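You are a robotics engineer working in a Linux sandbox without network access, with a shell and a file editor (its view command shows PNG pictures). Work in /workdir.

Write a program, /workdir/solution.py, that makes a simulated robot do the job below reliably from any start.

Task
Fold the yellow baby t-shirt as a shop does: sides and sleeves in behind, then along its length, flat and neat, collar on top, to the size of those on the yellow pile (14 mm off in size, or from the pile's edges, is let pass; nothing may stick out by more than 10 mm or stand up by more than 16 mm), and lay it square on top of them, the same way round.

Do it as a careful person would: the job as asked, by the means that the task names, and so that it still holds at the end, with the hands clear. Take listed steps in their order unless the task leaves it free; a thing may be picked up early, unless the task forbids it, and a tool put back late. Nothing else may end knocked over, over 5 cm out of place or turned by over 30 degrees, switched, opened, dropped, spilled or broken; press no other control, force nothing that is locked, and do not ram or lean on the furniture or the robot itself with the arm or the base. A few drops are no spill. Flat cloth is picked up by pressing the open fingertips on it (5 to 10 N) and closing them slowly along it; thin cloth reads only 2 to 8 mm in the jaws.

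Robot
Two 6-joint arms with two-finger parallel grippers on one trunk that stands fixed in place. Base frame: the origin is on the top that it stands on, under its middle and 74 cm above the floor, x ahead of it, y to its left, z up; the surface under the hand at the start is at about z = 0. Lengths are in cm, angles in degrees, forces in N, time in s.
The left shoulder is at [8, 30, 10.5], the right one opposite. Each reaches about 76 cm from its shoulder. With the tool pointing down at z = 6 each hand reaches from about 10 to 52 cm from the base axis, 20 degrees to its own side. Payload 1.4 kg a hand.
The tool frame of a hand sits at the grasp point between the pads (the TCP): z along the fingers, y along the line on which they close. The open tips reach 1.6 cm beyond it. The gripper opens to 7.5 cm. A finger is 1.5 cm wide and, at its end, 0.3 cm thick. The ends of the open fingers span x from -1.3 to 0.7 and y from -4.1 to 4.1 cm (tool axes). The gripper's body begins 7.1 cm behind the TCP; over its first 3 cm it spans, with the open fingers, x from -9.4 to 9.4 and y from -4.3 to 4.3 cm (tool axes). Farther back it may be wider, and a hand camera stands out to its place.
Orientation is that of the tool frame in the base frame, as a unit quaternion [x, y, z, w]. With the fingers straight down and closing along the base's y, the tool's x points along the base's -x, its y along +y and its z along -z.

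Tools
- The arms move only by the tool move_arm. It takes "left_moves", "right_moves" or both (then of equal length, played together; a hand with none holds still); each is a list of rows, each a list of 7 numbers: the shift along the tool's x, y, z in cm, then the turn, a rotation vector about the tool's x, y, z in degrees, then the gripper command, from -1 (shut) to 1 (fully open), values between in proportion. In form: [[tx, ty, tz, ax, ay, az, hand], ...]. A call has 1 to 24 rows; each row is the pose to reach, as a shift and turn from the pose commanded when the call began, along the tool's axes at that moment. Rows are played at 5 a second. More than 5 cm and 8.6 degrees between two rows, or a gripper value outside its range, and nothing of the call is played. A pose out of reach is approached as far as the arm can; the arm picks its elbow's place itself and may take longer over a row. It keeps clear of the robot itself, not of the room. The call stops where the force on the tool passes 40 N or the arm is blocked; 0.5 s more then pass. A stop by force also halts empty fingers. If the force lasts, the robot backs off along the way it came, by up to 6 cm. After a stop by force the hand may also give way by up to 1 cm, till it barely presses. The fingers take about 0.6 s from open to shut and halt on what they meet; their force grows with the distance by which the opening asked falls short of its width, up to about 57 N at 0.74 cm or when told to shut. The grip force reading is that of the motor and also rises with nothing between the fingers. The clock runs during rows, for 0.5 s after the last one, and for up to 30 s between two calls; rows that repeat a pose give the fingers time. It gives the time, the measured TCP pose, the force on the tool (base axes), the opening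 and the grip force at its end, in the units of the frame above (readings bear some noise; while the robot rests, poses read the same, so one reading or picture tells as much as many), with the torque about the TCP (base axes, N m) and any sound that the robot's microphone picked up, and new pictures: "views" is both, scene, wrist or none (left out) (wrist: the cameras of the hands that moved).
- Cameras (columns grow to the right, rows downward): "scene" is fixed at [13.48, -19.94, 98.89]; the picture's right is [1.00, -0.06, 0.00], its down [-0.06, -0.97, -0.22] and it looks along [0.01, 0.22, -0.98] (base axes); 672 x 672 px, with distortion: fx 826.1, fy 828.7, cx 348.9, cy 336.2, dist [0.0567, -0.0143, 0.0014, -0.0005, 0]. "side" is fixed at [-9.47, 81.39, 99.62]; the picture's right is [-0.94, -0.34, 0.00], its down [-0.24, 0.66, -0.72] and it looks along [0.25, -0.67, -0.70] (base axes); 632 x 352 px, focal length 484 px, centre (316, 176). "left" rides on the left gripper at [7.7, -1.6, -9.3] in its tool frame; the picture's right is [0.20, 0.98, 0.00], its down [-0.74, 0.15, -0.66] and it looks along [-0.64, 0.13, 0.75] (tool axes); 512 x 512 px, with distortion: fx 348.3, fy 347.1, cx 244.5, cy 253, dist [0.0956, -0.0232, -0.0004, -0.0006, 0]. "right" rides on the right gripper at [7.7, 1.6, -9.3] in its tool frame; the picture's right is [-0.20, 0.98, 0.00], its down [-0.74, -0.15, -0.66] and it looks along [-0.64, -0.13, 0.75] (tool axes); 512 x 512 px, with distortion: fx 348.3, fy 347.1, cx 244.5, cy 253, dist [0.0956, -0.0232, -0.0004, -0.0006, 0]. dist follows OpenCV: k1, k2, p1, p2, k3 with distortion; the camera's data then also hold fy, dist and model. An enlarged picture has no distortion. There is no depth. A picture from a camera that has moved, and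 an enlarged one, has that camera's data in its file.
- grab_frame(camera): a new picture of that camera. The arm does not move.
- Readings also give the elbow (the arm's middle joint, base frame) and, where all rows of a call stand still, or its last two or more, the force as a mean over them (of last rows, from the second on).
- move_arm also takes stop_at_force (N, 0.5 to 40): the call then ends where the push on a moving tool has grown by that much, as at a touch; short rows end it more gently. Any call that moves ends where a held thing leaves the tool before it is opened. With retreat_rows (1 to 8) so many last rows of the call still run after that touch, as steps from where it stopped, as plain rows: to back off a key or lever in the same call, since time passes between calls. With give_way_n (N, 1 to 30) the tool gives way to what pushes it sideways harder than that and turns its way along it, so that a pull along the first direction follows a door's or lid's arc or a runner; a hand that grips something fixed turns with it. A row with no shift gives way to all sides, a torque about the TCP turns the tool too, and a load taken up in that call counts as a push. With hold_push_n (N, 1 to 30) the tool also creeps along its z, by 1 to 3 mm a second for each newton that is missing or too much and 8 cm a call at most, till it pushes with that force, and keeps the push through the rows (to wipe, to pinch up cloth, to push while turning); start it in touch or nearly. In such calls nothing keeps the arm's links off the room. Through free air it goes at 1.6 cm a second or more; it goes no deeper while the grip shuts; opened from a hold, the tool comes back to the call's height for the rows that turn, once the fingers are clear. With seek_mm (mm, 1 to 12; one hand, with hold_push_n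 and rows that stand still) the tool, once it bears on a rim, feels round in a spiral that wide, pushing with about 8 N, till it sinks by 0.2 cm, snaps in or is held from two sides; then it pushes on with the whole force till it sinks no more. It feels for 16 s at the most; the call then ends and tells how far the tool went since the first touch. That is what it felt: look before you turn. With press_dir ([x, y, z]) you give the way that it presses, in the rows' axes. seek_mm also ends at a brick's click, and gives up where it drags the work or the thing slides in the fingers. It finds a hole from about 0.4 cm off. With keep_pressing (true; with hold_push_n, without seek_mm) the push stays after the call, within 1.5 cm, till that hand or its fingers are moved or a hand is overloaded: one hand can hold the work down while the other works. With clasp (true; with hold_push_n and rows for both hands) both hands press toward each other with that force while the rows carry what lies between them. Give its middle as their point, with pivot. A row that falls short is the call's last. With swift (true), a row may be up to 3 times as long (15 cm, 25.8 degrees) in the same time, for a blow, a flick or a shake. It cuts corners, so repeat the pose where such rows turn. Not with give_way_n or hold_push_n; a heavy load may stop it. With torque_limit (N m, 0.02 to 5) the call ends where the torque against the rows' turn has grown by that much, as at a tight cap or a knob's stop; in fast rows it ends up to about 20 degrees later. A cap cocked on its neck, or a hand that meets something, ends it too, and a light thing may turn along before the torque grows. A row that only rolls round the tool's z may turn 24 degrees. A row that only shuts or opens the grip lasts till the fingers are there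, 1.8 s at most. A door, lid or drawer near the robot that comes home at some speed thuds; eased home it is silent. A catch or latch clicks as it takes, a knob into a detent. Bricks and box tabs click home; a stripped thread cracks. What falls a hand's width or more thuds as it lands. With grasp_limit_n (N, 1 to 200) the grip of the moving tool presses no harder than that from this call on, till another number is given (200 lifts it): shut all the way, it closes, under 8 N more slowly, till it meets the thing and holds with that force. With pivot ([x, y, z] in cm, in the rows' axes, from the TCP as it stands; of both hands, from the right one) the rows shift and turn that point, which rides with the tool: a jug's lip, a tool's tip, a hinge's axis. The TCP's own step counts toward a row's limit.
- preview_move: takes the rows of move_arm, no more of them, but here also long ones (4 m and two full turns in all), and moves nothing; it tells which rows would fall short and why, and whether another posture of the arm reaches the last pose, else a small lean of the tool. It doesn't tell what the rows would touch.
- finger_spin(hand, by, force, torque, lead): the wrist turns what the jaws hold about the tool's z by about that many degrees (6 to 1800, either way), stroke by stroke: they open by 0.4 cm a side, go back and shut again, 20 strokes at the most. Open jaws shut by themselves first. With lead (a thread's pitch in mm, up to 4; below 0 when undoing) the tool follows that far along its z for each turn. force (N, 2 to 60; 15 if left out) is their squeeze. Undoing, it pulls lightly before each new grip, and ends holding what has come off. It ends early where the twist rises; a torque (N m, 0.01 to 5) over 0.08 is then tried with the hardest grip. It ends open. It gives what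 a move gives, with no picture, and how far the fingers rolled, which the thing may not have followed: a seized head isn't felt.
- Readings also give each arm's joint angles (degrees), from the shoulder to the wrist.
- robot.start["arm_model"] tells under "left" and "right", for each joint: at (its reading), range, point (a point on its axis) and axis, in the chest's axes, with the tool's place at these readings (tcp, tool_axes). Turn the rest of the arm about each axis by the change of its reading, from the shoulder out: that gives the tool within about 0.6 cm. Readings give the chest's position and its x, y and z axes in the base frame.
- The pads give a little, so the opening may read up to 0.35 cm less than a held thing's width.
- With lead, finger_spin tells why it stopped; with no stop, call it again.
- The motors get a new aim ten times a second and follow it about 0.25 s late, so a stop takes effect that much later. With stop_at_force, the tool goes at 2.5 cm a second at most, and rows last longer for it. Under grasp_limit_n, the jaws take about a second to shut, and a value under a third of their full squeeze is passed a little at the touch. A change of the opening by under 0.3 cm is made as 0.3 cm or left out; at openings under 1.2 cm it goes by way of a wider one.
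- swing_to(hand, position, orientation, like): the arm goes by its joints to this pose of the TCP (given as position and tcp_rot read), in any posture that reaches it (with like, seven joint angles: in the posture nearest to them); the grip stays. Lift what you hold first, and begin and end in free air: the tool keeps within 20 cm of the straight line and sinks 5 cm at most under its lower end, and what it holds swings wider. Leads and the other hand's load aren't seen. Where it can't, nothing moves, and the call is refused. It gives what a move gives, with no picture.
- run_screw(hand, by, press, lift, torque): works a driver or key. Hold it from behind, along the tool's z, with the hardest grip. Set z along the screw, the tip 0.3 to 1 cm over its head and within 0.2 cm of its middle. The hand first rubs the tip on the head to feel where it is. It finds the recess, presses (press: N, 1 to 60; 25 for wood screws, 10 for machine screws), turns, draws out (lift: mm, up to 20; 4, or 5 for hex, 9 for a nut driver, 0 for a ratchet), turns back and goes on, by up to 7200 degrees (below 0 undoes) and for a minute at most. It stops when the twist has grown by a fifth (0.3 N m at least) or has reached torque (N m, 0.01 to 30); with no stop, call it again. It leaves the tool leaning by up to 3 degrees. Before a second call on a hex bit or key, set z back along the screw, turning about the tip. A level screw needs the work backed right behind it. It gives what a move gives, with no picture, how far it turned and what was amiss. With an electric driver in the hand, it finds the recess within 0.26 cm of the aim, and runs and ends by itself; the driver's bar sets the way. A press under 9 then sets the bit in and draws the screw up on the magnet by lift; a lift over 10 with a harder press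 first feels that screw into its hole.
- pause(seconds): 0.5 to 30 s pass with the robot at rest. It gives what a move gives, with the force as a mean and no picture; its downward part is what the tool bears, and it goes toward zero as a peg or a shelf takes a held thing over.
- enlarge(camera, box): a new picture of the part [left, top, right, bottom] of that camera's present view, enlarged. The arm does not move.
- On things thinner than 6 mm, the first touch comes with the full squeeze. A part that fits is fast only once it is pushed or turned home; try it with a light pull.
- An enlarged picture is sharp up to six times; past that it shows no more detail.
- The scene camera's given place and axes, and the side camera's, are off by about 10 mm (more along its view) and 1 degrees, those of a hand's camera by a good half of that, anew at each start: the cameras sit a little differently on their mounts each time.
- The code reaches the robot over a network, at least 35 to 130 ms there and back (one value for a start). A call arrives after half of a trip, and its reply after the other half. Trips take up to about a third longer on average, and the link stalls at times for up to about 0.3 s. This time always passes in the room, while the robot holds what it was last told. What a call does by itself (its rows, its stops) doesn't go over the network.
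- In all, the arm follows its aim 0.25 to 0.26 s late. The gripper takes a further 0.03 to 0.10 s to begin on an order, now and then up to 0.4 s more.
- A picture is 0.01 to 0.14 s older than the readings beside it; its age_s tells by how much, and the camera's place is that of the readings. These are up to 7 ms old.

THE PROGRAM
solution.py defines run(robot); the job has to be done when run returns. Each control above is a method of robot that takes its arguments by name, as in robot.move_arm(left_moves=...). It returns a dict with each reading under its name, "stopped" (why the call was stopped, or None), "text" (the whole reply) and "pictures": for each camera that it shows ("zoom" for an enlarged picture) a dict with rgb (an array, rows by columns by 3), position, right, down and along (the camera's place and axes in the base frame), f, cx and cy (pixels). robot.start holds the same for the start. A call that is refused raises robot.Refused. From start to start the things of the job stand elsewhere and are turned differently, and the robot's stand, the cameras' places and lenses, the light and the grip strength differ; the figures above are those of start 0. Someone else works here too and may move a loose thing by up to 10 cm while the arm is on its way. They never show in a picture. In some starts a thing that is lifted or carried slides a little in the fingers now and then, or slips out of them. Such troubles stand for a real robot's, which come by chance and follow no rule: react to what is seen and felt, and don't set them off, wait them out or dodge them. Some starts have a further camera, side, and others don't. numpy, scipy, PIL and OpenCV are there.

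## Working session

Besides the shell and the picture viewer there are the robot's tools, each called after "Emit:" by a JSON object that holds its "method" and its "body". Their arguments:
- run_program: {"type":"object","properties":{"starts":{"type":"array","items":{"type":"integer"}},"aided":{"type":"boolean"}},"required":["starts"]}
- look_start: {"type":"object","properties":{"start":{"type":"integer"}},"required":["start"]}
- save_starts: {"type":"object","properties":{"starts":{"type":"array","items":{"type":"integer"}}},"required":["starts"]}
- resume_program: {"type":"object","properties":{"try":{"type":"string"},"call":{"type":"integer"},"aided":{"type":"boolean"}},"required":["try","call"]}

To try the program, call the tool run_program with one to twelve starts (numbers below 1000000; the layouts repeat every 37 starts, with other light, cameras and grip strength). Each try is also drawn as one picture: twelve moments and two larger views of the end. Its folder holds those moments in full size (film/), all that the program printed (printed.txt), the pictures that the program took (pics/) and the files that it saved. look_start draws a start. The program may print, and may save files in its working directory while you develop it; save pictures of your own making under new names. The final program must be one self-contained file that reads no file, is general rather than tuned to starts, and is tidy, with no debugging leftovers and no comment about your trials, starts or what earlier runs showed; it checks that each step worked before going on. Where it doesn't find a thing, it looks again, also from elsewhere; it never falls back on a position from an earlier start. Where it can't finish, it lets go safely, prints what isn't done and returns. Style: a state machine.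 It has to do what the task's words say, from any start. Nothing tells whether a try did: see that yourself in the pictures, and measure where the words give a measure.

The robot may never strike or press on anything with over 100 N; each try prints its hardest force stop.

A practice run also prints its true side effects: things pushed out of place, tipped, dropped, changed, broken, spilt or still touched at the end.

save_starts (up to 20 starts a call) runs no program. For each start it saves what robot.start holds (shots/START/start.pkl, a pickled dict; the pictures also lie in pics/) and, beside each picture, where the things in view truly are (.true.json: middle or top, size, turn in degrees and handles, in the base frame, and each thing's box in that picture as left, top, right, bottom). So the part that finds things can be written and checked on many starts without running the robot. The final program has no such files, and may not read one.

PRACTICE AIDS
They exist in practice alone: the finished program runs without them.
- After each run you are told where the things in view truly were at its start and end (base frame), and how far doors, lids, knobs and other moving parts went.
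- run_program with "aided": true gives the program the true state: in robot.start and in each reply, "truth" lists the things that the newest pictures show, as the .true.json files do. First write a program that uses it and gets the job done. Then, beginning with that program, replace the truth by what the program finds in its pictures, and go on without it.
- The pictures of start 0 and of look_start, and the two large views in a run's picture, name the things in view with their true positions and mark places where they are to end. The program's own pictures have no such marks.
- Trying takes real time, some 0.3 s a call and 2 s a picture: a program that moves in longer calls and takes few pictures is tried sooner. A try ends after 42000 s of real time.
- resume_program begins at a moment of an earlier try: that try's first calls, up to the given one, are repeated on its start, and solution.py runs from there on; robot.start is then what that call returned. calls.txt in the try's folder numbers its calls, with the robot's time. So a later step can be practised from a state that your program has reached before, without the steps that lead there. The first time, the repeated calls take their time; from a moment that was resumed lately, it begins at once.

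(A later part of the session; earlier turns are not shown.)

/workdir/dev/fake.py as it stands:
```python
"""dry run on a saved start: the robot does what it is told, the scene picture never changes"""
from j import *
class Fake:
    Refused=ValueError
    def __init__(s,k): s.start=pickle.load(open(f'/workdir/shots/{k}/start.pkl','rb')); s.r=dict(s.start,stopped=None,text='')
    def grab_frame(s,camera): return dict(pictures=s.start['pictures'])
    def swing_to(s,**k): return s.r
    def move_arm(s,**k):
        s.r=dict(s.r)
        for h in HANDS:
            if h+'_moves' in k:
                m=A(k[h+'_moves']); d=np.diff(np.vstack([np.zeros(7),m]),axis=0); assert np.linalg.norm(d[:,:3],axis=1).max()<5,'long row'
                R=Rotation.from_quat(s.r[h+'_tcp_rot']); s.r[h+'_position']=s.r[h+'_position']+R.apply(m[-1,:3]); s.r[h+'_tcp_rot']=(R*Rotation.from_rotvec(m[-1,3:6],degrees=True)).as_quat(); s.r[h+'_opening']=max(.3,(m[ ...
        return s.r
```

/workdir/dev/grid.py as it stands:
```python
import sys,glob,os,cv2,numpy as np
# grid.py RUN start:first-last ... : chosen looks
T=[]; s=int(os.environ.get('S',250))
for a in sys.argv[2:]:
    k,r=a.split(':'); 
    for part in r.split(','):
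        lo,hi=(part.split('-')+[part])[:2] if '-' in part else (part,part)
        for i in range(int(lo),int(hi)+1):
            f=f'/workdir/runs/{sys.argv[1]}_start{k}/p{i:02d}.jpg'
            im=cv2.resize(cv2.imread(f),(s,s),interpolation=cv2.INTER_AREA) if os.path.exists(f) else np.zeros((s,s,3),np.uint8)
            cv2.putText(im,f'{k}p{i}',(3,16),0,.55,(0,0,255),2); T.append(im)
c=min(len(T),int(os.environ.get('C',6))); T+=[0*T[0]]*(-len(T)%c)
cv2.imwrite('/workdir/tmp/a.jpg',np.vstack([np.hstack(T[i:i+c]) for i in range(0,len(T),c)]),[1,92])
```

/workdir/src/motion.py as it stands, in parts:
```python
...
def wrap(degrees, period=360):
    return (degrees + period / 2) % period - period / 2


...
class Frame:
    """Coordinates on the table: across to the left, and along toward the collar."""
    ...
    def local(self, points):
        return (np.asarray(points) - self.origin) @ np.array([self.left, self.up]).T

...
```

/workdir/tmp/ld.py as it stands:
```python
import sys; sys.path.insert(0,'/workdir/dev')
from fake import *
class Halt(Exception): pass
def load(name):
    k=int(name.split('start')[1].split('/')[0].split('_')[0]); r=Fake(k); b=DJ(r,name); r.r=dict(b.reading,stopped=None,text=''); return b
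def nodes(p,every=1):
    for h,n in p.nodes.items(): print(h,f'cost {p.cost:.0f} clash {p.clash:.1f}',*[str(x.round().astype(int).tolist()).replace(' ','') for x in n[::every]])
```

View /workdir/tmp/b.jpg

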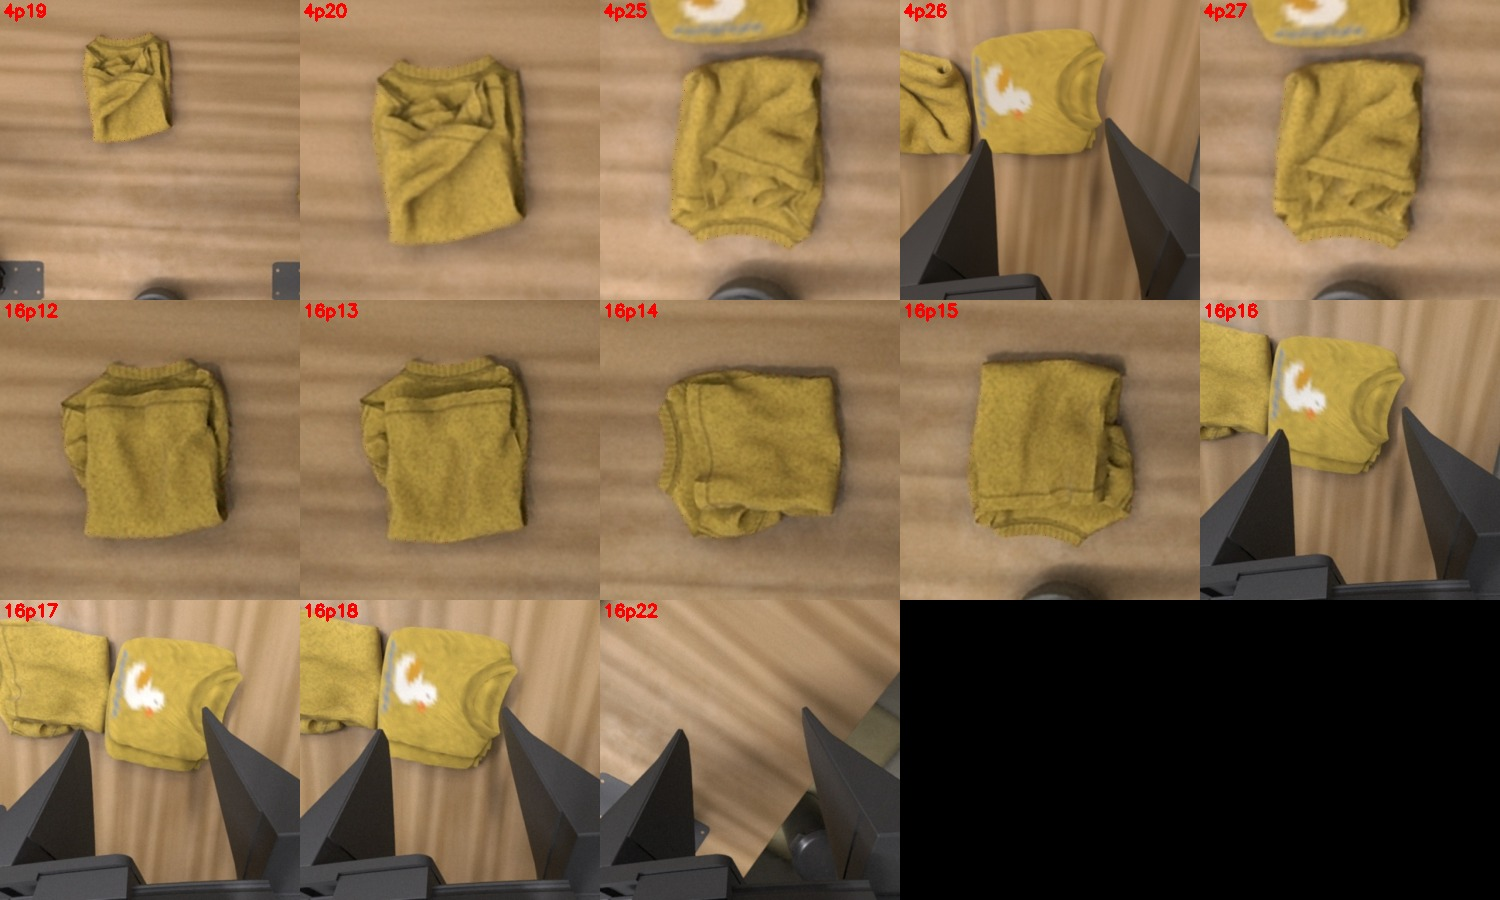

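```bash
cd /workdir && sed -n 358,384p runs/117_start4/log.txt | cut -c1-220; grep -h "^PILE\|NOTE V" runs/117_start16/log.txt runs/117_start4/log.txt runs/117_start29/log.txt runs/117_start17/log.txt| cut -c1-120; cat > tmp/e19.py <<'E'
from ld import *
import glob,re
for r in sorted(glob.glob('/workdir/runs/11[67]_start*')):
    out=[]
    fs=sorted(glob.glob(r+'/*.pkl'),key=lambda f:int(re.findall(r'_(\d+)\.pkl',f)[0]))
    last=None
    for f in fs:
        nm=f.split('/')[-1][:-4]
        if not re.match('survey|look_over|fetch_pile|stack|finish|put_back|start_over|give_up',nm): continue
        d=pickle.load(open(f,'rb')); t=d['truth']; T=[] if not t else t['things'] if isinstance(t,dict) else t
        P=sorted([p for p in T if p['name'].startswith('folded')],key=lambda p:-p['centre'][2])
        if len(P)<3: continue
        F=Frame(P[0]['centre'][:2],P[0]['yaw']+90)
        s=' '.join(str(F.local(p['centre'][:2]).round(1).tolist()).replace(' ','')+f"{wrap(p['yaw']-P[0]['yaw']):+.0f}" for p in P[1:])
        if s!=last: out.append(f"{nm[:5]}({F.origin[0]:.0f},{F.origin[1]:.0f},{F.angle%360:.0f}) {s}")
        last=s
    print(r[14:],' | '.join(out))
E
cd tmp/dry && PYTHONPATH=$PYTHONPATH:/workdir/tmp python3 ../e19.py
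```

```text
STATE fold_length call 231
  plan cost=1 clash=-1.3
  #232 t=610 w=5434 |l [15.2 50.4 14. ] d=[ 0.2  0.4 -0. ] [66.  9.  2.] o=2.62 f=-0.9
SHIRT 18 457 top=3.3 z=0.8 open=0.49
hem 28 0 59 -0.2
hem 30 -12 21 -1.1
  plan cost=21 clash=-1.1
  #235 t=624 w=5448 |l [17.3  8.7  3.4] d=[ 0.  -0.1 -0. ] [-165.    8.  -29.] o=3.43 f=2.2 |r [18.  -2.9  3.3] d=[ 0.1 -0.  -0. ] [171.   5.  30.] o=3.5 f=-0.5
  plan cost=6 clash=-2.5
  #237 t=626 w=5458 |l [17.7  8.1  1.3] d=[ 0.4 -0.7  0.9] [-165.    8.  -29.] o=3.43 f=5.3 |r [18.  -2.8  0.9] d=[0.  0.1 0.5] [171.   5.  30.] o=3.5 f=11.2
  #238 t=627 w=5466 |l [17.6  7.6  1.4] d=[-0.1  0.3 -0.2] [-165.    8.  -29.] o=3.43 f=-2.2 |r [18.2 -1.6  1.2] d=[ 0.  -0.2 -0.1] [171.   5.  30.] o=3.5 f=-0.7
  #239 t=629 w=5476 |l [17.7  7.3  0.9] d=[ 0.  -0.1  0.1] [-165.    8.  -29.] o=0.0 f=1.6 |r [18.3 -1.1  0.9] d=[0.2 0.3 0.6] [171.   5.  30.] o=0.45 f=2.0
  #240 t=630 w=5483 |l [18.   6.5  1.5] d=[ 0.4 -0.9  0.7] [-165.    8.  -29.] o=3.5 f=2.3
  #241 t=631 w=5490 |l [17.3  8.8  4.5] d=[ 0.1 -0.  -0.2] [-165.    8.  -29.] o=3.5 f=-3.2
  #242 t=632 w=5497 |l [17.4  8.7  1.7] d=[ 0.1 -0.1  0.2] [-165.    8.  -29.] o=3.5 f=3.9
  #243 t=633 w=5503 |l [17.4  8.8  1.2] d=[ 0.1 -0.   0.2] [-165.    8.  -29.] o=3.5 f=3.5
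  #244 t=634 w=5509 |l [17.4  8.8  1.2] d=[ 0.2 -0.   0.8] [-165.    8.  -29.] o=3.5 f=8.3
  #245 t=635 w=5518 |l [17.5  7.6  1.3] d=[-0.1  0.3 -0.1] [-165.    8.  -29.] o=3.5 f=-1.6
  #246 t=637 w=5529 |l [17.6  7.2  0.8] d=[-0.  -0.1  0.1] [-165.    8.  -29.] o=0.14 f=1.0
PINCH calls 9 ('l', 0.14) ('r', 0.45)
  #248 t=643 w=5582 |l [43.9  9.7  2.9] d=[-0.1  0.   0.3] [ 15.  19. -55.] o=0.1 f=-0.6 |r [44.4  1.1  2.9] d=[-0.1  0.1  0.3] [-9. 13. 55.] o=0.45 f=0.6
  #249 t=649 w=5629 |l [43.9  9.7  2.8] d=[-0.1  0.   0.2] [ 15.  19. -55.] o=2.03 f=-1.3 |r [44.5  1.   3. ] d=[0.1 0.1 0.4] [-9. 13. 55.] o=2.03 f=0.6
  #250 t=650 w=5637 |l [43.7 13.5  8.4] d=[-0.1  0.  -0.2] [ 15.  18. -38.] o=2.03 f=-1.4 |r [44.6 -2.8  8. ] d=[-0.1  0.  -0.6] [-9. 14. 38.] o=2.03 f=-2.6
STATE check_length call 250
  plan cost=2 clash=-1.5
  #251 t=656 w=5642 |l [15.4 50.2 14.2] d=[0.4 0.2 0.2] [66.  9. 10.] o=2.03 f=0.6 |r [ 15.2 -50.1  14. ] d=[ 0.2 -0.1 -0. ] [-81.   9.  -2.] o=2.03 f=-2.5
SHIRT 19 245 top=5.1 z=1.4 open=0.28
PILE [ 23.9 -21.8] 30 ([23.8, -21.9, 5.0], 29.0)
PILE [ 23.6 -35.1] 29 ([23.4, -35.3, 5.0], 30.0)
PILE [ 23.6 -35.1] 30 ([23.4, -35.3, 5.0], 30.0)
PILE [ 23.6 -35.2] 30 ([23.4, -35.3, 5.0], 30.0)
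PILE [ 24.3 -21.6] 331 ([24.2, -21.5, 5.0], -30.0)
PILE [ 24.1 -33.7] 332 ([24.2, -33.8, 5.0], -29.0)
PILE [ 24.1 -33.7] 331 ([24.2, -33.8, 5.0], -29.0)
PILE [ 24.1 -33.8] 332 ([24.2, -33.8, 5.0], -29.0)
PILE [37.4 -0.5] 11
PILE [37.4 -0.5] 11
PILE [37.7  1.8] 4
PILE [37.7  1.8] 4
NOTE V [ 0.5 -0.3] -0.7
PILE [ 30.3 -24.1] 326 ([30.4, -24.1, 5.0], -35.0)
PILE [ 30.3 -24. ] 326 ([30.4, -24.1, 5.0], -35.0)
PILE [ 30.3 -24. ] 326 ([30.4, -24.1, 5.0], -35.0)
PILE [ 30.3 -24.1] 326 ([30.4, -24.1, 5.0], -35.0)
PILE [ 30.3 -24.1] 326 ([30.4, -24.1, 5.0], -35.0)
PILE [ 29.9 -31.1] 37 ([29.6, -31.2, 5.0], 38.0)
PILE [ 29.5 -35.1] 38 ([29.3, -35.2, 5.0], 38.0)
PILE [ 29.5 -35.1] 38 ([29.3, -35.2, 5.0], 38.0)
PILE [ 29.5 -35.1] 38 ([29.3, -35.2, 5.0], 38.0)
PILE [37.8 -1.5] 4
PILE [37.8 -1.5] 4
NOTE V [0.6 0.1] 2.2
PILE [ 32.4 -31.3] 24 ([32.2, -31.5, 5.0], 31.0)
PILE [ 31.5 -22.6] 37 ([31.4, -22.9, 5.0], 36.0)
PILE [ 31.6 -34.4] 36 ([31.0, -34.9, 5.0], 35.0)
PILE [ 31.6 -34.4] 36 ([31.0, -34.9, 5.0], 35.0)
PILE [ 31.6 -34.4] 36 ([31.0, -34.9, 5.0], 35.0)
116_start0 surve(22,-26,1) [-0.7,0.4]+1 [-0.2,0.7]-2 | surve(22,-32,2) [-0.5,0.5]+1 [-0.0,0.9]-1 | fetch(37,-0,347) [-1.6,0.4]+1 [-1.0,0.9]-2 | put_b(37,-0,348) [-1.6,0.3]+1 [-1.0,0.8]-1 | put_b(26,-24,5) [-0.4,0.6]-1 [-0.1,1.1]-7 | put_b(26,-26,9) [-0.1,0.7]-1 [0.2,1.4]-7 | put_b(26,-26,7) [-0.1,0.7]-1 [0.1,1.3]-7 | put_b(26,-26,6) [-0.3,0.6]+0 [0.1,1.2]-6 | put_b(26,-26,6) [-0.2,0.6]-1 [0.1,1.2]-7 | put_b(26,-26,6) [-0.3,0.6]-1 [-0.0,1.1]-7 | put_b(26,-26,6) [-0.2,0.6]-1 [-0.0,1.1]-7 | put_b(26,-26,5) [-0.3,0.6]+0 [0.0,1.1]-6 | put_b(26,-26,5) [-0.3,0.6]+0 [-0.1,1.1]-6 | put_b(26,-26,5) [-0.3,0.6]+0 [0.0,1.1]-6
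116_start20 surve(24,-18,341) [-1.5,0.4]+1 [-0.8,0.9]-2 | surve(23,-34,341) [-1.5,0.4]+1 [-0.8,0.8]-2 | fetch(24,-34,341) [-1.6,0.3]+1 [-0.8,0.7]-2 | fetch(37,-3,326) [-0.8,0.1]+1 [0.0,0.4]-3 | put_b(38,2,359) [-0.7,0.2]+1 [-0.2,0.6]-2 | put_b(28,-17,344) [-1.4,0.5]-1 [-0.5,1.1]-7 | put_b(27,-18,346) [-1.4,0.5]-1 [-0.6,1.1]-6 | put_b(27,-18,346) [-1.4,0.5]-1 [-0.7,1.1]-7 | put_b(27,-18,346) [-1.3,0.4]-1 [-0.6,1.1]-7 | put_b(27,-18,345) [-1.4,0.5]+0 [-0.5,1.2]-6 | put_b(27,-18,345) [-1.4,0.5]-1 [-0.5,1.2]-6 | put_b(27,-18,345) [-1.3,0.5]-1 [-0.4,1.1]-6 | put_b(27,-18,345) [-1.3,0.5]-1 [-0.5,1.1]-6
116_start22 surve(30,32,155) [-1.3,0.4]+1 [-0.5,0.8]-2 | surve(30,35,155) [-1.2,0.2]+1 [-0.4,0.7]-1 | fetch(17,-1,188) [-0.2,0.3]+2 [0.4,0.9]-1 | put_b(17,-0,188) [-0.1,0.3]+1 [0.4,0.9]-1 | put_b(28,31,153) [-0.8,0.3]+1 [0.5,0.7]-4
116_start23 surve(25,32,190) [-0.2,0.4]+1 [0.5,0.9]-1 | put_b(18,-0,176) [-1.2,0.1]+1 [-0.8,0.7]-2 | put_b(25,30,183) [0.4,0.6]+2 [0.4,1.2]-2
116_start26 surve(27,-27,339) [-1.5,0.5]+1 [-0.8,1.0]-1 | surve(27,-34,340) [-1.6,0.4]+1 [-0.8,0.8]-1 | put_b(37,-1,6) [-0.4,0.4]+0 [-0.2,0.8]-2 | put_b(29,-26,339) [-1.3,0.6]+2 [-0.3,1.1]-3
116_start28 surve(25,26,165) [-1.6,0.3]+1 [-0.9,0.9]-1 | surve(25,33,166) [-1.5,0.4]+1 [-0.8,0.8]-1 | fetch(17,0,183) [-0.8,0.5]+1 [-0.4,1.0]-2 | put_b(17,0,182) [-0.8,0.4]+1 [-0.3,0.8]-1 | put_b(25,25,162) [-1.5,0.5]+1 [-0.5,0.9]-3
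116_start31 surve(30,-24,351) [-1.3,0.2]+1 [-0.9,0.7]-2 | surve(30,-32,1) [-0.5,0.5]+1 [-0.0,0.8]-2 | look_(27,-29,335) [-3.4,4.2]+21 [-2.0,4.4]+20 | look_(28,-29,339) [-5.2,3.1]+13 [-3.8,3.4]+12 | look_(29,-29,343) [-6.3,2.1]+8 [-4.9,2.5]+7 | start(29,-29,344) [-6.7,1.8]+6 [-5.3,2.3]+6
116_start33 surve(31,-31,332) [-1.1,0.3]+1 [-0.4,0.8]-2 | surve(31,-35,333) [-1.2,0.3]+1 [-0.4,0.7]-1 | put_b(37,0,6) [-1.4,0.2]+0 [-1.0,0.7]-2 | put_b(32,-30,329) [-1.3,0.1]+2 [-0.4,0.3]+0
117_start1 surve(24,52,196) [-0.2,0.4]+1 [0.4,0.9]-1 | put_b(23,24,167) [-0.6,0.6]+5 [-0.4,1.0]+3 | put_b(22,52,187) [0.5,0.9]+5 [0.6,1.1]+3
117_start10 surve(29,27,148) [-0.9,0.2]+1 [-0.2,0.6]-1 | surve(28,35,149) [-0.9,0.2]+1 [-0.2,0.7]-1 | fetch(17,-0,183) [-0.4,0.4]+1 [0.1,0.9]-1 | put_b(17,-0,181) [-0.5,0.4]+1 [-0.1,0.8]-1 | put_b(28,27,147) [-0.7,0.2]+0 [0.1,0.5]-4
117_start12 surve(25,-27,16) [-0.2,0.4]+2 [0.4,0.9]-1 | surve(24,-34,16) [-0.1,0.4]+2 [0.5,1.0]-1
117_start16 surve(24,-22,29) [-0.9,0.1]+2 [-0.0,0.7]-1 | surve(23,-35,30) [-0.8,0.1]+1 [0.1,0.9]-1 | fetch(37,-1,351) [-3.4,-0.3]+3 [-3.1,0.4]+1
117_start17 surve(31,-23,36) [-0.8,-0.1]+1 [-0.2,0.5]-2 | surve(31,-35,35) [-0.8,0.1]+1 [-0.0,0.7]-1
117_start21 surve(25,31,163) [-1.6,0.4]+1 [-1.0,0.8]-1 | surve(25,33,165) [-1.5,0.3]+1 [-0.7,0.7]-1
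117_start29 surve(30,-31,38) [-0.9,-0.0]+1 [-0.2,0.5]-2 | surve(29,-35,38) [-0.7,-0.1]+1 [-0.1,0.6]-1 | put_b(38,-1,7) [-0.2,0.4]+1 [0.1,0.9]-2 | put_b(32,-32,31) [-0.5,0.4]+1 [1.1,2.2]-4
117_start36 surve(26,30,188) [-0.3,0.4]+2 [0.4,1.0]-1 | surve(26,32,190) [-0.2,0.4]+1 [0.5,1.0]-2
117_start4 surve(24,-22,330) [-1.0,0.2]+1 [-0.3,0.7]-2 | surve(24,-34,331) [-0.9,0.0]+1 [0.0,0.4]-2 | put_b(30,-24,325) [-0.6,-0.0]+2 [-0.2,0.2]+0
117_start5 surve(29,42,154) [-1.2,0.3]+1 [-0.4,0.8]-2 | put_b(17,1,189) [-0.4,0.3]+1 [0.2,0.9]-2 | put_b(21,17,163) [-0.8,0.6]+3 [0.1,1.0]-2 | put_b(31,42,149) [-0.2,0.4]+2 [1.0,0.7]-1
117_start6 surve(19,54,185) [-0.3,0.5]+1 [0.0,1.0]-1 | put_b(23,27,168) [-1.0,0.5]+3 [-0.8,0.9]+1 | put_b(20,54,179) [-0.4,0.6]+3 [-0.3,0.7]+2
117_start9 surve(16,50,180) [-0.7,0.3]+1 [-0.3,0.7]-2
```

```bash
cd /workdir && S=330 C=4 python3 dev/grid.py 117 4:15-18 36:12-15 16:6-10 && cp tmp/a.jpg tmp/b.jpg; for r in runs/11[67]_start*; do echo -n "${r#runs/} "; awk '/^STATE/{st=$2} /^PINCH/&&(st=="fold_length"||st=="stack"){printf "%s:%s%s%s ", substr(st,1,1), $3,$5,$7}' $r/log.txt; echo; done | tr -d "()" ; grep -n "SHIRT\|STATE" runs/117_start36/log.txt | awk '{printf "%s ", ($1~/STATE/)? substr($2,1,6) : $2}' | cut -c1-900
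```

```text
116_start0 f:20.30.33 s:20.60.55 
116_start20 f:20.30.4 s:80.350.82 s:20.650.7 
116_start22 f:20.20.37 s:90.440.48 s:90.480.48 
116_start23 f:20.440.5 s:20.570.55 
116_start26 f:30.380.27 s:20.540.46 
116_start28 f:20.220.24 s:80.260.68 s:30.680.81 
116_start31 
116_start33 f:20.480.22 s:80.740.55 
117_start1 f:20.510.52 s:20.560.61 
117_start10 f:20.460.43 s:70.260.73 s:20.890.86 
117_start12 
117_start16 f:20.180.37 
117_start17 f:20.520.44 
117_start21 
117_start29 f:20.310.49 s:20.490.68 
117_start36 
117_start4 f:90.140.45 s:90.660.35 
117_start5 f:20.350.55 s:30.550.81 
117_start6 f:20.240.42 s:70.40.64 s:20.480.78 
117_start9 
learn_ survey survey look_o 1 spread look_o 2 spread look_o 3 spread look_o 4 spread look_o 5 turn_o look_o 6 draw_s look_o 7 draw_s look_o 8 turn_o look_o 10 draw_s look_o 11 draw_s look_o 12 fold_s check_ 13 start_ survey look_o 14 spread look_o 15 spread look_o 16 turn_o look_o 17 spread look_o 18 spread look_o 19 turn_o look_o 21 draw_s look_o 22 draw_s look_o 23 turn_o look_o 24 draw_s look_o 25 draw_s look_o 26 turn_o look_o 27 draw_s look_o 28 draw_s look_o 29 spread look_o 30 turn_o look_o 31 draw_s look_o 32 draw_s look_o 33 turn_o start_ survey look_o 34 turn_o look_o 35 draw_s look_o 36 draw_s look_o 37 spread look_o 38 spread look_o 39 spread 
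```

View /workdir/tmp/b.jpg

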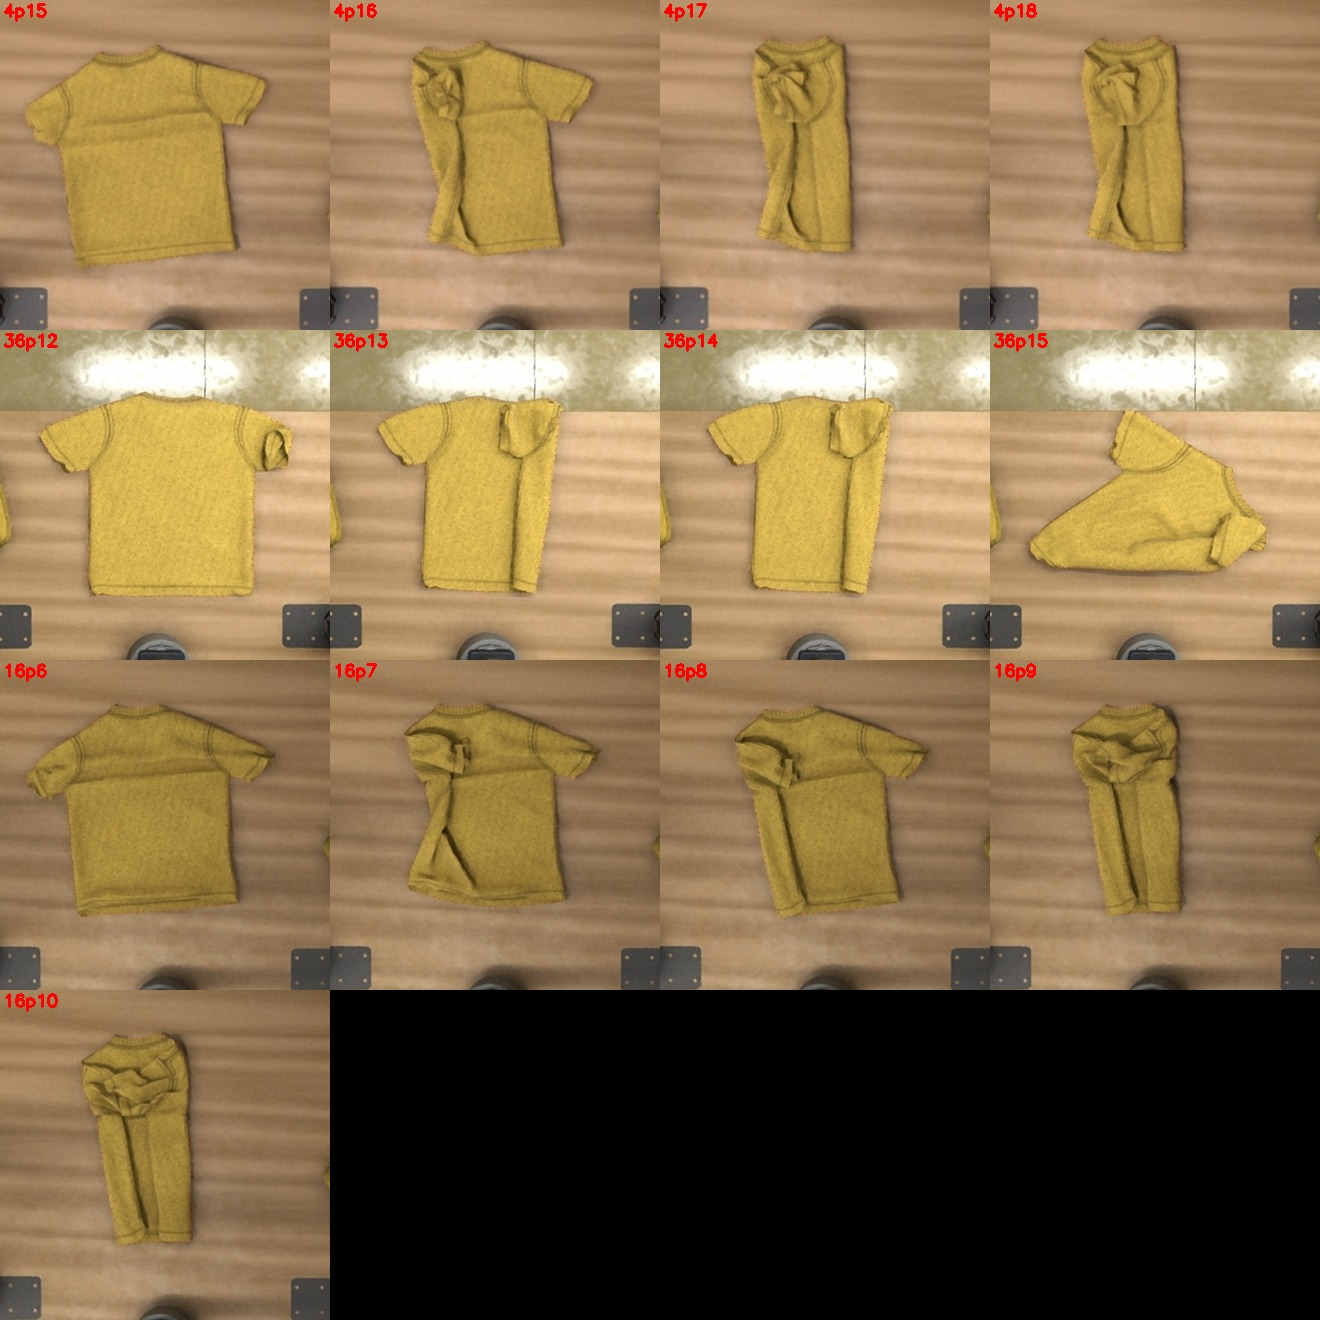

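```bash
cd /workdir && python3 - <<'E'
import cv2,glob,numpy as np
a=cv2.imread('start0/pics/000_side.png'); print(a.shape)
cv2.imwrite('tmp/b.jpg',cv2.resize(a,None,fx=2,fy=2,interpolation=cv2.INTER_CUBIC))
E
ls runs/117_start5/film runs/117_start5/pics | head -40; python3 - <<'E'
import pickle,numpy as np
s=pickle.load(open('/workdir/shots/0/start.pkl','rb')); print(np.array(s['arm_model']['right']['range']))
E
```

```text
(352, 632, 3)
runs/117_start5/film:
00_0s.png
01_30s.png
02_64s.png
03_113s.png
04_176s.png
05_214s.png
06_275s.png
07_336s.png
08_375s.png
09_424s.png
10_459s.png
11_488s.png

runs/117_start5/pics:
000_left.json
000_left.png
000_right.json
000_right.png
000_scene.json
000_scene.png
000_side.json
000_side.png
002_scene.json
002_scene.png
004_scene.json
004_scene.png
006_scene.json
006_scene.png
009_scene.json
009_scene.png
011_scene.json
011_scene.png
013_scene.json
013_scene.png
015_scene.json
015_scene.png
018_scene.json
018_scene.png
020_scene.json
[[-148.  173.]
 [ -88.  118.]
 [   0.    0.]
 [   2.  175.]
 [ -88.   88.]
 [   2.  178.]
 [-118.  118.]]
```

View /workdir/tmp/b.jpg

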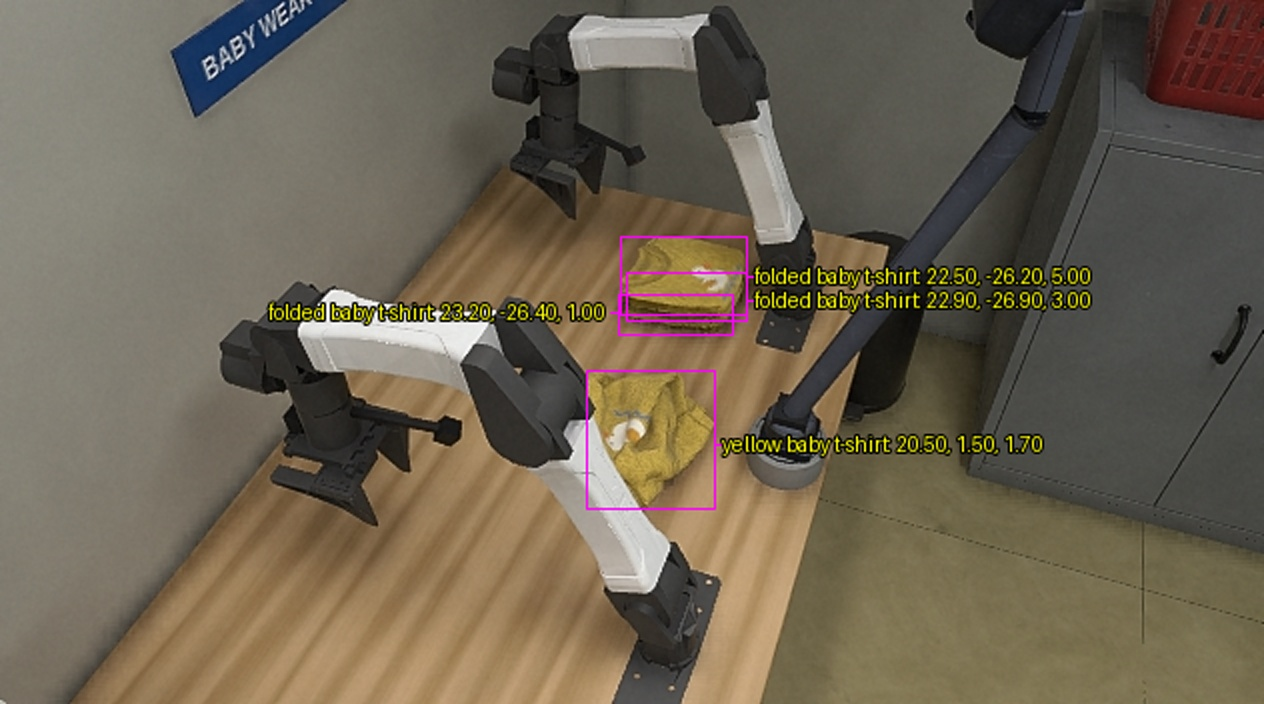

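```bash
cd /workdir && cat src/vision.py | sed -n 1,140p | grep -n "def \|^class " ; cat > tmp/e20.py <<'E'
import sys; sys.path[:0]=['/workdir/src']
from vision import *
import pickle,glob
s=pickle.load(open('/workdir/shots/0/start.pkl','rb')); v=s['pictures']['side']
def ray(u,w): return np.array(v['along'])+np.array(v['right'])*(u-v['cx'])/v['f']+np.array(v['down'])*(w-v['cy'])/v['f']
P=np.array(v['position'])
for nm,u,w in (('far right table corner',505/2,167/2),('near right corner',888/2,246/2),('far edge',65/2,700/2)):
    r=ray(u,w); print(nm,(P-r*P[2]/r[2]).round())
for w in (20,90):
    r=ray(625/2,w); print('wall corner',[(P+r*(x-P[0])/r[0]).round() for x in (56,58,60)])
T=[]
for k in (2,4,12,16,20,26,32,34):
    s=pickle.load(open(f'/workdir/shots/{k}/start.pkl','rb'))
    im=s['pictures'].get('side',s['pictures']['scene'])['rgb']; T.append(cv2.resize(im,(400,223) if 'side' in s['pictures'] else (400,223))[...,::-1])
cv2.imwrite('/workdir/tmp/b.jpg',np.vstack([np.hstack(T[:4]),np.hstack(T[4:])]))
E
python3 tmp/e20.py
```

```text
12:def colour_labels(rgb):
30:class View:
33:    def __init__(self, picture):
41:    def moved(self, change, pivot=None):
48:    def blank(self, frame, half, height):
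59:    def blank_balls(self, centres, radii):
66:    def sees(self, points):
70:    def pixels(self, points):
77:    def rays(self, pixels):
81:    def ground(self, rays, height):
87:def footprint():
99:class Calibration:
102:    def __init__(self, picture):
109:        def on_edge(view, points):
119:    def gaps(self, view, points):
124:    def view(self, picture):
128:def sighted_tip(view, empty, tip, fingers):
far right table corner [ 64. -52.   0.]
near right corner [ -6. -53.   0.]
far edge [64. 57.  0.]
wall corner [array([ 56., -93.,   7.]), array([ 58., -99.,   4.]), array([  60., -104.,    1.])]
wall corner [array([ 56., -93., -27.]), array([ 58., -98., -31.]), array([  60., -103.,  -35.])]
```

View /workdir/tmp/b.jpg

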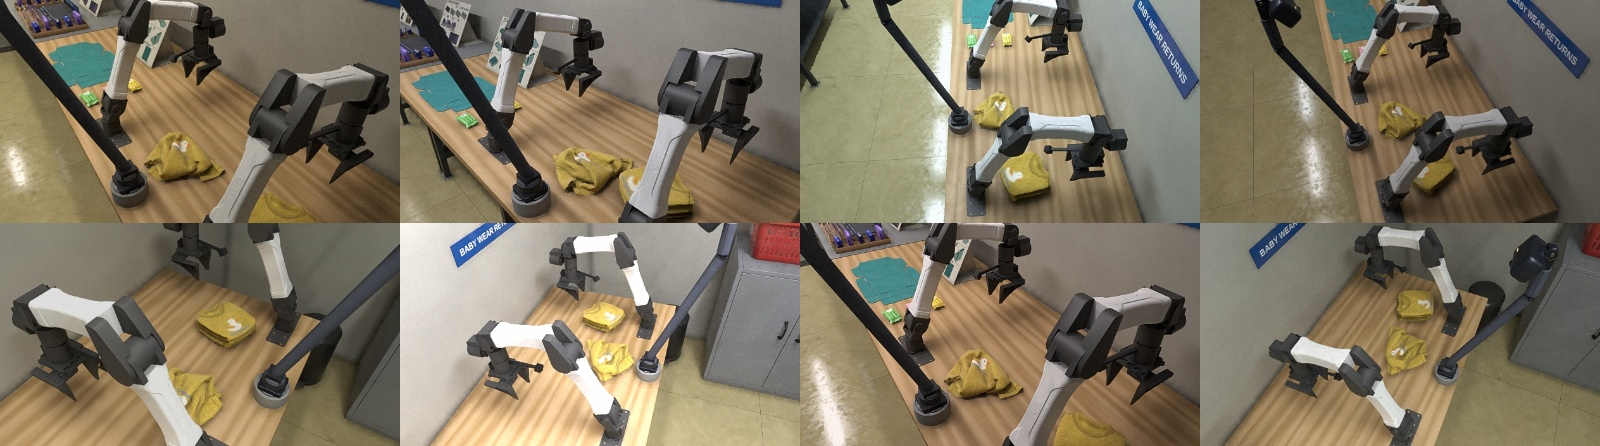

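```bash
cd /workdir && awk '/^class Map/,0' src/vision.py
```

```text
class Map:
    """Labels and colours on a level plane; each view fills in what is still hidden."""

    def __init__(self, views, height=CLOTH_HEIGHT):
        self.height, self.labels = height, np.full(GRID.shape[:2], UNSEEN, np.uint8)
        self.rgb, self.view = np.zeros((*GRID.shape[:2], 3), np.uint8), views[0]
        for view in views:
            self.add(view)

    def add(self, view):
        points = np.dstack([GRID, np.full(GRID.shape[:2], self.height)])
        pixels = view.pixels(points).astype(np.float32)
        labels = cv2.remap(view.labels, pixels, None, cv2.INTER_NEAREST)
        labels[np.linalg.norm(GRID - view.position[:2], axis=-1) > 2.2 * (view.position[2] - self.height)] = UNSEEN
        hidden = grown(shrunk(np.isin(self.labels, (UNSEEN, GREY)), 2.5), 3)
        fill = (self.labels == UNSEEN) | (hidden & ~np.isin(labels, (UNSEEN, GREY)))
        self.labels[fill] = labels[fill]
        self.rgb[fill] = cv2.remap(view.rgb, pixels, None, cv2.INTER_LINEAR)[fill]

    def far_edge(self):
        """How far ahead the table is seen to end; endless where the picture ends first."""
        middle = self.labels[:, np.abs(GRID[0, :, 1]) < 20]
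        seen, top = (middle != UNSEEN).mean(1), np.isin(middle, (TABLE, CLOTH)).mean(1)
        beyond = (GRID[:, 0, 0] > 35) & (seen > .2) & (top < .3 * seen)
        return GRID[np.argmax(beyond), 0, 0] if beyond.any() else np.inf

    def shapes(self):
        """The pieces of yellow cloth, largest first; a print on them counts as cloth."""
        cloth = grown(shrunk(self.labels == CLOTH, .2), .2)
        plain = grown(shrunk((self.labels == TABLE) & ~grown(cloth, .2), .4), .6)
        if not cloth.any():
            return []
        plain |= self.rgb.max(2) < .6 * np.median(self.rgb.max(2)[cloth])
        parts, count = ndimage.label(~plain & ~cloth)
        small = np.bincount(parts.ravel()) * CELL ** 2 < 70
        prints = small[parts] & shrunk(grown(cloth, 4), 4)
        parts, count = ndimage.label(ndimage.binary_fill_holes(cloth | grown(shrunk(prints, .2), .4) & ~plain))
        areas = np.bincount(parts.ravel()) * CELL ** 2
        return [Shape(parts == i, self) for i in np.argsort(-areas[1:]) + 1 if areas[i] > 60]


class Shape:
    """One piece of cloth on a map."""

    def __init__(self, mask, table):
        self.mask, self.map = mask, table
        self.area, self.centre = mask.sum() * CELL ** 2, GRID[mask].mean(0)
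        self.gap = cv2.GaussianBlur(CELL * np.where(mask, .5 - ndimage.distance_transform_edt(mask),
                                                    ndimage.distance_transform_edt(~mask) - .5), (0, 0), 1)
        contour = max(cv2.findContours(mask.astype(np.uint8), cv2.RETR_EXTERNAL, cv2.CHAIN_APPROX_NONE)[0], key=len)
        ring = ndimage.gaussian_filter1d(GRID[contour[:, 0, 1], contour[:, 0, 0]], 1.5, axis=0, mode="wrap")
        along = np.r_[0, np.cumsum(np.linalg.norm(np.diff(ring, axis=0), axis=1))]
        ring = np.array([np.interp(np.arange(0, along[-1], .25), along, column) for column in ring.T]).T
        tangent = bearing(np.roll(ring, -2, 0) - np.roll(ring, 2, 0))
        self.outward = heading(tangent - 90)
        self.outline = ring + CELL / 2 * self.outward
        self.hidden = grown(shrunk(np.isin(table.labels, (UNSEEN, GREY)) & ~mask, .6), 1.2)
        self.seen = ~look_up(self.hidden, self.outline)

    def gaps(self, points):
        """Distance outside the outline; below zero inside."""
        return look_up(self.gap, points, 1)

    def farthest(self, direction):
        return self.outline[np.argmax(self.outline @ direction)]

    def edge(self, start, direction):
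        """Where a line from inside leaves the cloth."""
        line = start + np.arange(0, 30, .05)[:, None] * direction
        inside = np.flatnonzero(self.gaps(line) < 0)
        return line[inside[-1] if len(inside) else 0]

    def reach(self, frame, sign, low, high):
        """How far out the cloth goes to one side of a frame, between two places along it."""
        across, along = frame.local(self.outline).T
        return (sign * across[(along > low) & (along < high)]).max(initial=0)

    def box(self, angle, spread):
        """The middle and the half sizes of the tightest box round the cloth, turned up to spread from an angle."""
        frames = [Frame(self.centre, angle + turn) for turn in np.arange(-spread, spread + .1, .5)]
        low, high = np.percentile([frame.local(self.outline) for frame in frames], (2, 98), axis=1)
        best = np.argmin((np.maximum(high - low - 2 * PILE_HALF + 2.5, 0) ** 2).sum(1))
        outline = frames[best].local(self.outline)
        return frames[best].shifted(*(outline.min(0) + outline.max(0)) / 2), np.ptp(outline, axis=0) / 2

    def top(self):
        """The top of a stack, without the sides that the camera sees below it."""
        eye = self.map.view.position
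        foot = GRID + (eye[:2] - GRID) * (self.map.height - 1) / (eye[2] - 1)
        mask = self.mask & look_up(self.mask | self.hidden, foot)
        return Shape(mask, self.map) if mask.sum() > .3 * self.mask.sum() else self

    def print_frame(self):
        """Where the print shows, and which way is up by it: the duck sits above blue waves."""
        red, green, blue = np.log(self.map.rgb + 4.).transpose(2, 0, 1)
        spots = shrunk(self.mask, .4) & (green > np.median(green[self.mask]) - .5)
        pale = spots & (green - blue < .45 * np.median((green - blue)[self.mask]))
        white = shrunk(pale & (green > np.median(green[self.mask]) + .08), .2)
        waves = pale & (green < np.median(green[self.mask]) + .05) & (red - green < .04) & ~grown(white, .6)
        if white.sum() * CELL ** 2 < .5:
            return None
        centre, line = GRID[white].mean(0), GRID[waves]
        if len(line) * CELL ** 2 < .3:
            return Frame(centre, bearing(centre - self.centre))
        up = bearing(centre - line.mean(0))
        spreads, ways = np.linalg.eigh(np.cov(line.T))
        return Frame(centre, up + wrap(bearing(ways[:, 0]) - up, 180) * (spreads[1] > 2 + 20 * spreads[0]))

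    def straight_run(self, start, step, longest=10):
        """How far the outline goes on straight from one of its points."""
        points = np.take(self.outline, start + step * np.arange(2, 4 * longest + 1), axis=0, mode="wrap")
        for count in range(4, len(points)):
            if np.abs((points[:count] - points[0]) @ heading(bearing(points[count] - points[0]) + 90)).max() > .5:
                break
        return (count + 2) / 4

    def cuffs(self):
        """Corners with a stitch line along a short end and a long straight side: (score, corner, end, side)."""
        ring, shade = self.outline, np.log(self.map.rgb[..., :2].sum(2) + 10.)
        bend = wrap(bearing(np.roll(ring, -6, 0) - ring) - bearing(ring - np.roll(ring, 6, 0)))
        found = []
        for i in np.flatnonzero((bend == ndimage.maximum_filter1d(bend, 11, mode="wrap")) & (bend > 40) & self.seen):
            for step in (1, -1):
                end, side = (unit(ring[(i + far) % len(ring)] - ring[(i + near) % len(ring)])
                             for near, far in ((2 * step, 9 * step), (-2 * step, -14 * step)))
                inward = heading(bearing(end) + 90 * step)
                depths, runs = np.meshgrid(np.arange(.5, 2.6, .1), np.arange(.4, 2.2, .2))
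                valley = 0
                for skew in (-.25, 0, .25):
                    spots = (ring[(i + 2 * step) % len(ring)] + runs[..., None] * end
                             + (depths + skew * (runs - 1.3))[..., None] * inward)
                    profile = look_up(shade, spots, 1)
                    dips = np.minimum(profile[:, :-8], profile[:, 8:]) - profile[:, 4:-4]
                    valley = max(valley, np.percentile(dips, 25, axis=0).max())
                score = ((.2 + min(valley / .06, 1)) * (min(self.straight_run(i, -step), 8) / 8) ** 2
                         * (1 if self.straight_run(i, step) < 9 else .3) * (1 if abs(end @ side) < .6 else .3))
                found.append((score, ring[i], end, side))
        return found

    def both_cuffs(self, frame, slack=1.5):
        """The likeliest cuff on each side of a frame, within about slack of the widest place; its left one first."""
        found, pair = self.cuffs(), []
        if not found:
            raise Trouble("the shirt shows no corner")
        for sign in (1, -1):
            widest = (sign * frame.local(self.outline)[:, 0]).max()
            pair.append(max(found, key=lambda c: (c[0] + .1) * np.exp((sign * frame.local(c[1])[0] - widest) / slack)))
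        return pair

    def fresh_pairs(self):
        """Pairs of one of the two ends along y and another corner, the left one first; chance varies their order."""
        ends, pairs = self.both_cuffs(Frame(self.centre, 0)), []
        line = Frame(ends[0][1], bearing(ends[1][1] - ends[0][1]))
        for corner in self.cuffs():
            apart = [distance(corner[1], end[1]) for end in ends]
            for end, span in zip(ends, apart):
                if min(apart) > 10 and span > 16:
                    worth = np.log(corner[0] + .2) + abs(line.local(corner[1])[0]) / 5 + min(span, 34) / 6
                    pairs.append((worth + np.random.uniform(0, 1.5), sorted((corner, end), key=lambda c: -c[1][1])))
        return [pair for _, pair in sorted(pairs, key=lambda p: -p[0])][:3] or [ends]


# ---------------------------------------------------------------- fitting outlines

class Pattern:
    """A symmetric outline, from named edges of its left half that run from the hem to the collar."""

    def __init__(self, *edges):
        points, normals, names = [], [], []
        for name, start, end in edges:
            count = max(2, round(distance(start, end) / .8))
            points += list(np.linspace(start, end, 2 * count + 1)[1::2])
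            normals += [heading(bearing(np.subtract(end, start)) - 90)] * count
            names += [name] * count
        self.points, self.normals = (np.vstack([half, np.multiply(half, [-1, 1])]) for half in (points, normals))
        self.names = np.array(names * 2)

    def misses(self, shape, frame):
        """How far each point of the pattern lies outside the cloth."""
        return shape.gaps(frame.point(*self.points.T))

    def fit(self, shape, angles=np.arange(0, 360, 10), trusted=None, side=0, stretch=0):
        """The frame in which the pattern, or its trusted edges, best matches the cloth; it may stretch by a share."""
        use = np.isin(self.names, trusted or self.names) & (side * self.points[:, 0] >= -5)
        points, normals = self.points[use], self.normals[use]
        shifts = np.stack(np.meshgrid(*[np.arange(-12, 12.1, 1.2)] * 2), -1).reshape(-1, 1, 2)
        trials = []
        for angle in angles:
            frame = Frame(shape.centre, angle)
            frame = Frame(frame.point(*-self.points.mean(0)), angle)
            outer, inner = (frame.point(*(points + depth * normals)[::2].T) + shifts for depth in (1, -1))
            miss = np.abs(look_up(shape.gap, outer) - 1) + np.abs(look_up(shape.gap, inner) + 1)
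            cost = np.where(look_up(shape.hidden, outer), 2, np.minimum(miss, 4)).mean(1)
            trials.append((cost.min(), *(frame.origin + shifts[np.argmin(cost), 0]), angle, 0, 0))

        def misses(pose):
            spots = Frame(pose[:2], pose[2]).point(*(points * (1 + stretch * np.tanh(pose[3:]))).T)
            return np.r_[np.where(look_up(shape.hidden, spots), .6, shape.gaps(spots)),
                         (pose - guess) / [30, 30, 30, 2, 2]]

        fits = []
        for _, *guess in sorted(trials)[:3]:
            pose = np.array(guess)
            for scale in (1, .4):
                fit = optimize.least_squares(misses, pose, loss="cauchy", f_scale=scale, x_scale=[1, 1, 4, 1, 1])
                pose = fit.x
            fits.append((fit.cost, *pose))
        x, y, angle = min(fits)[1:4]
        return Frame((x, y), angle)

    def share(self, shape, frame, names=None, side=0, within=1.3):
        """The share of the visible points of some edges that lie on the outline."""
        use = np.isin(self.names, names or self.names) & (side * self.points[:, 0] >= 0)
        use &= ~look_up(shape.hidden, frame.point(*self.points.T))
        return np.mean(np.abs(self.misses(shape, frame)[use]) < within) if use.any() else 0


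def register(view, tip, shape, reach, search):
    """Lay a wrist view over a shape: the corrected view, its shift at the fingertips, and how well it fits."""
    height = shape.map.height
    cloth = ndimage.binary_fill_holes(cv2.morphologyEx((view.labels == CLOTH).astype(np.uint8), cv2.MORPH_OPEN,
                                                       np.ones((5, 5), np.uint8)))
    bare = cv2.erode(((view.labels != GREY) & ~cloth).astype(np.uint8), np.ones((7, 7), np.uint8)) > 0
    edge = cloth & ~ndimage.binary_erosion(cloth, border_value=1) & ndimage.binary_dilation(bare, iterations=7)
    lattice = np.zeros_like(cloth)
    lattice[4::9, 4::9] = True

    def rays_of(mask, every=1):
        pixels = np.argwhere(mask)[::every, ::-1]
        rays = view.rays(pixels) if len(pixels) else np.zeros((0, 3))
        return rays[np.linalg.norm(view.ground(rays, height) - tip[:2], axis=1) < reach]

    edges, inside, outside = rays_of(edge, 3), rays_of(cloth & lattice), rays_of(bare & lattice)
    if len(edges) < 20:
        return view, np.zeros(2), 0
    shifts = np.stack(np.meshgrid(*[np.arange(-search, search + .1, .5)] * 2), -1).reshape(-1, 1, 2)
    cost = .01 * (shifts[:, 0] ** 2).sum(1) / search
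    for rays, low, high, sign in ((edges, -1.5, 1.5, 1), (inside, 0, 1.5, 1), (outside, -1.5, 0, 1)):
        if len(rays):
            spots = view.ground(rays, height) + shifts
            miss = np.abs(np.clip(look_up(shape.gap, spots), low, high))
            cost = cost + np.where(look_up(shape.hidden, spots), .4 * (low < 0 < high), miss).mean(1)
    change = np.r_[shifts[np.argmin(cost), 0], 0, 0, 0, 0]
    guess, spread = change.copy(), np.array([1, 1, .4, 3, 3, 3])
    edges = edges[~look_up(shape.hidden, view.moved(change, tip).ground(edges, height))]
    if len(edges) < 20:
        return view, np.zeros(2), 0
    weights = np.sqrt(40 / len(edges))

    def misses(change):
        return shape.gaps(view.moved(change, tip).ground(edges, height))

    for scale in (.8, .3):
        change = optimize.least_squares(lambda c: np.r_[
            weights * np.sign(misses(c)) * np.sqrt(np.log1p((misses(c) / scale) ** 2)), (c - guess) / spread],
            change, x_scale=spread).x
    return view.moved(change, tip), change[:2], np.mean(np.abs(misses(change)) < .4)
```

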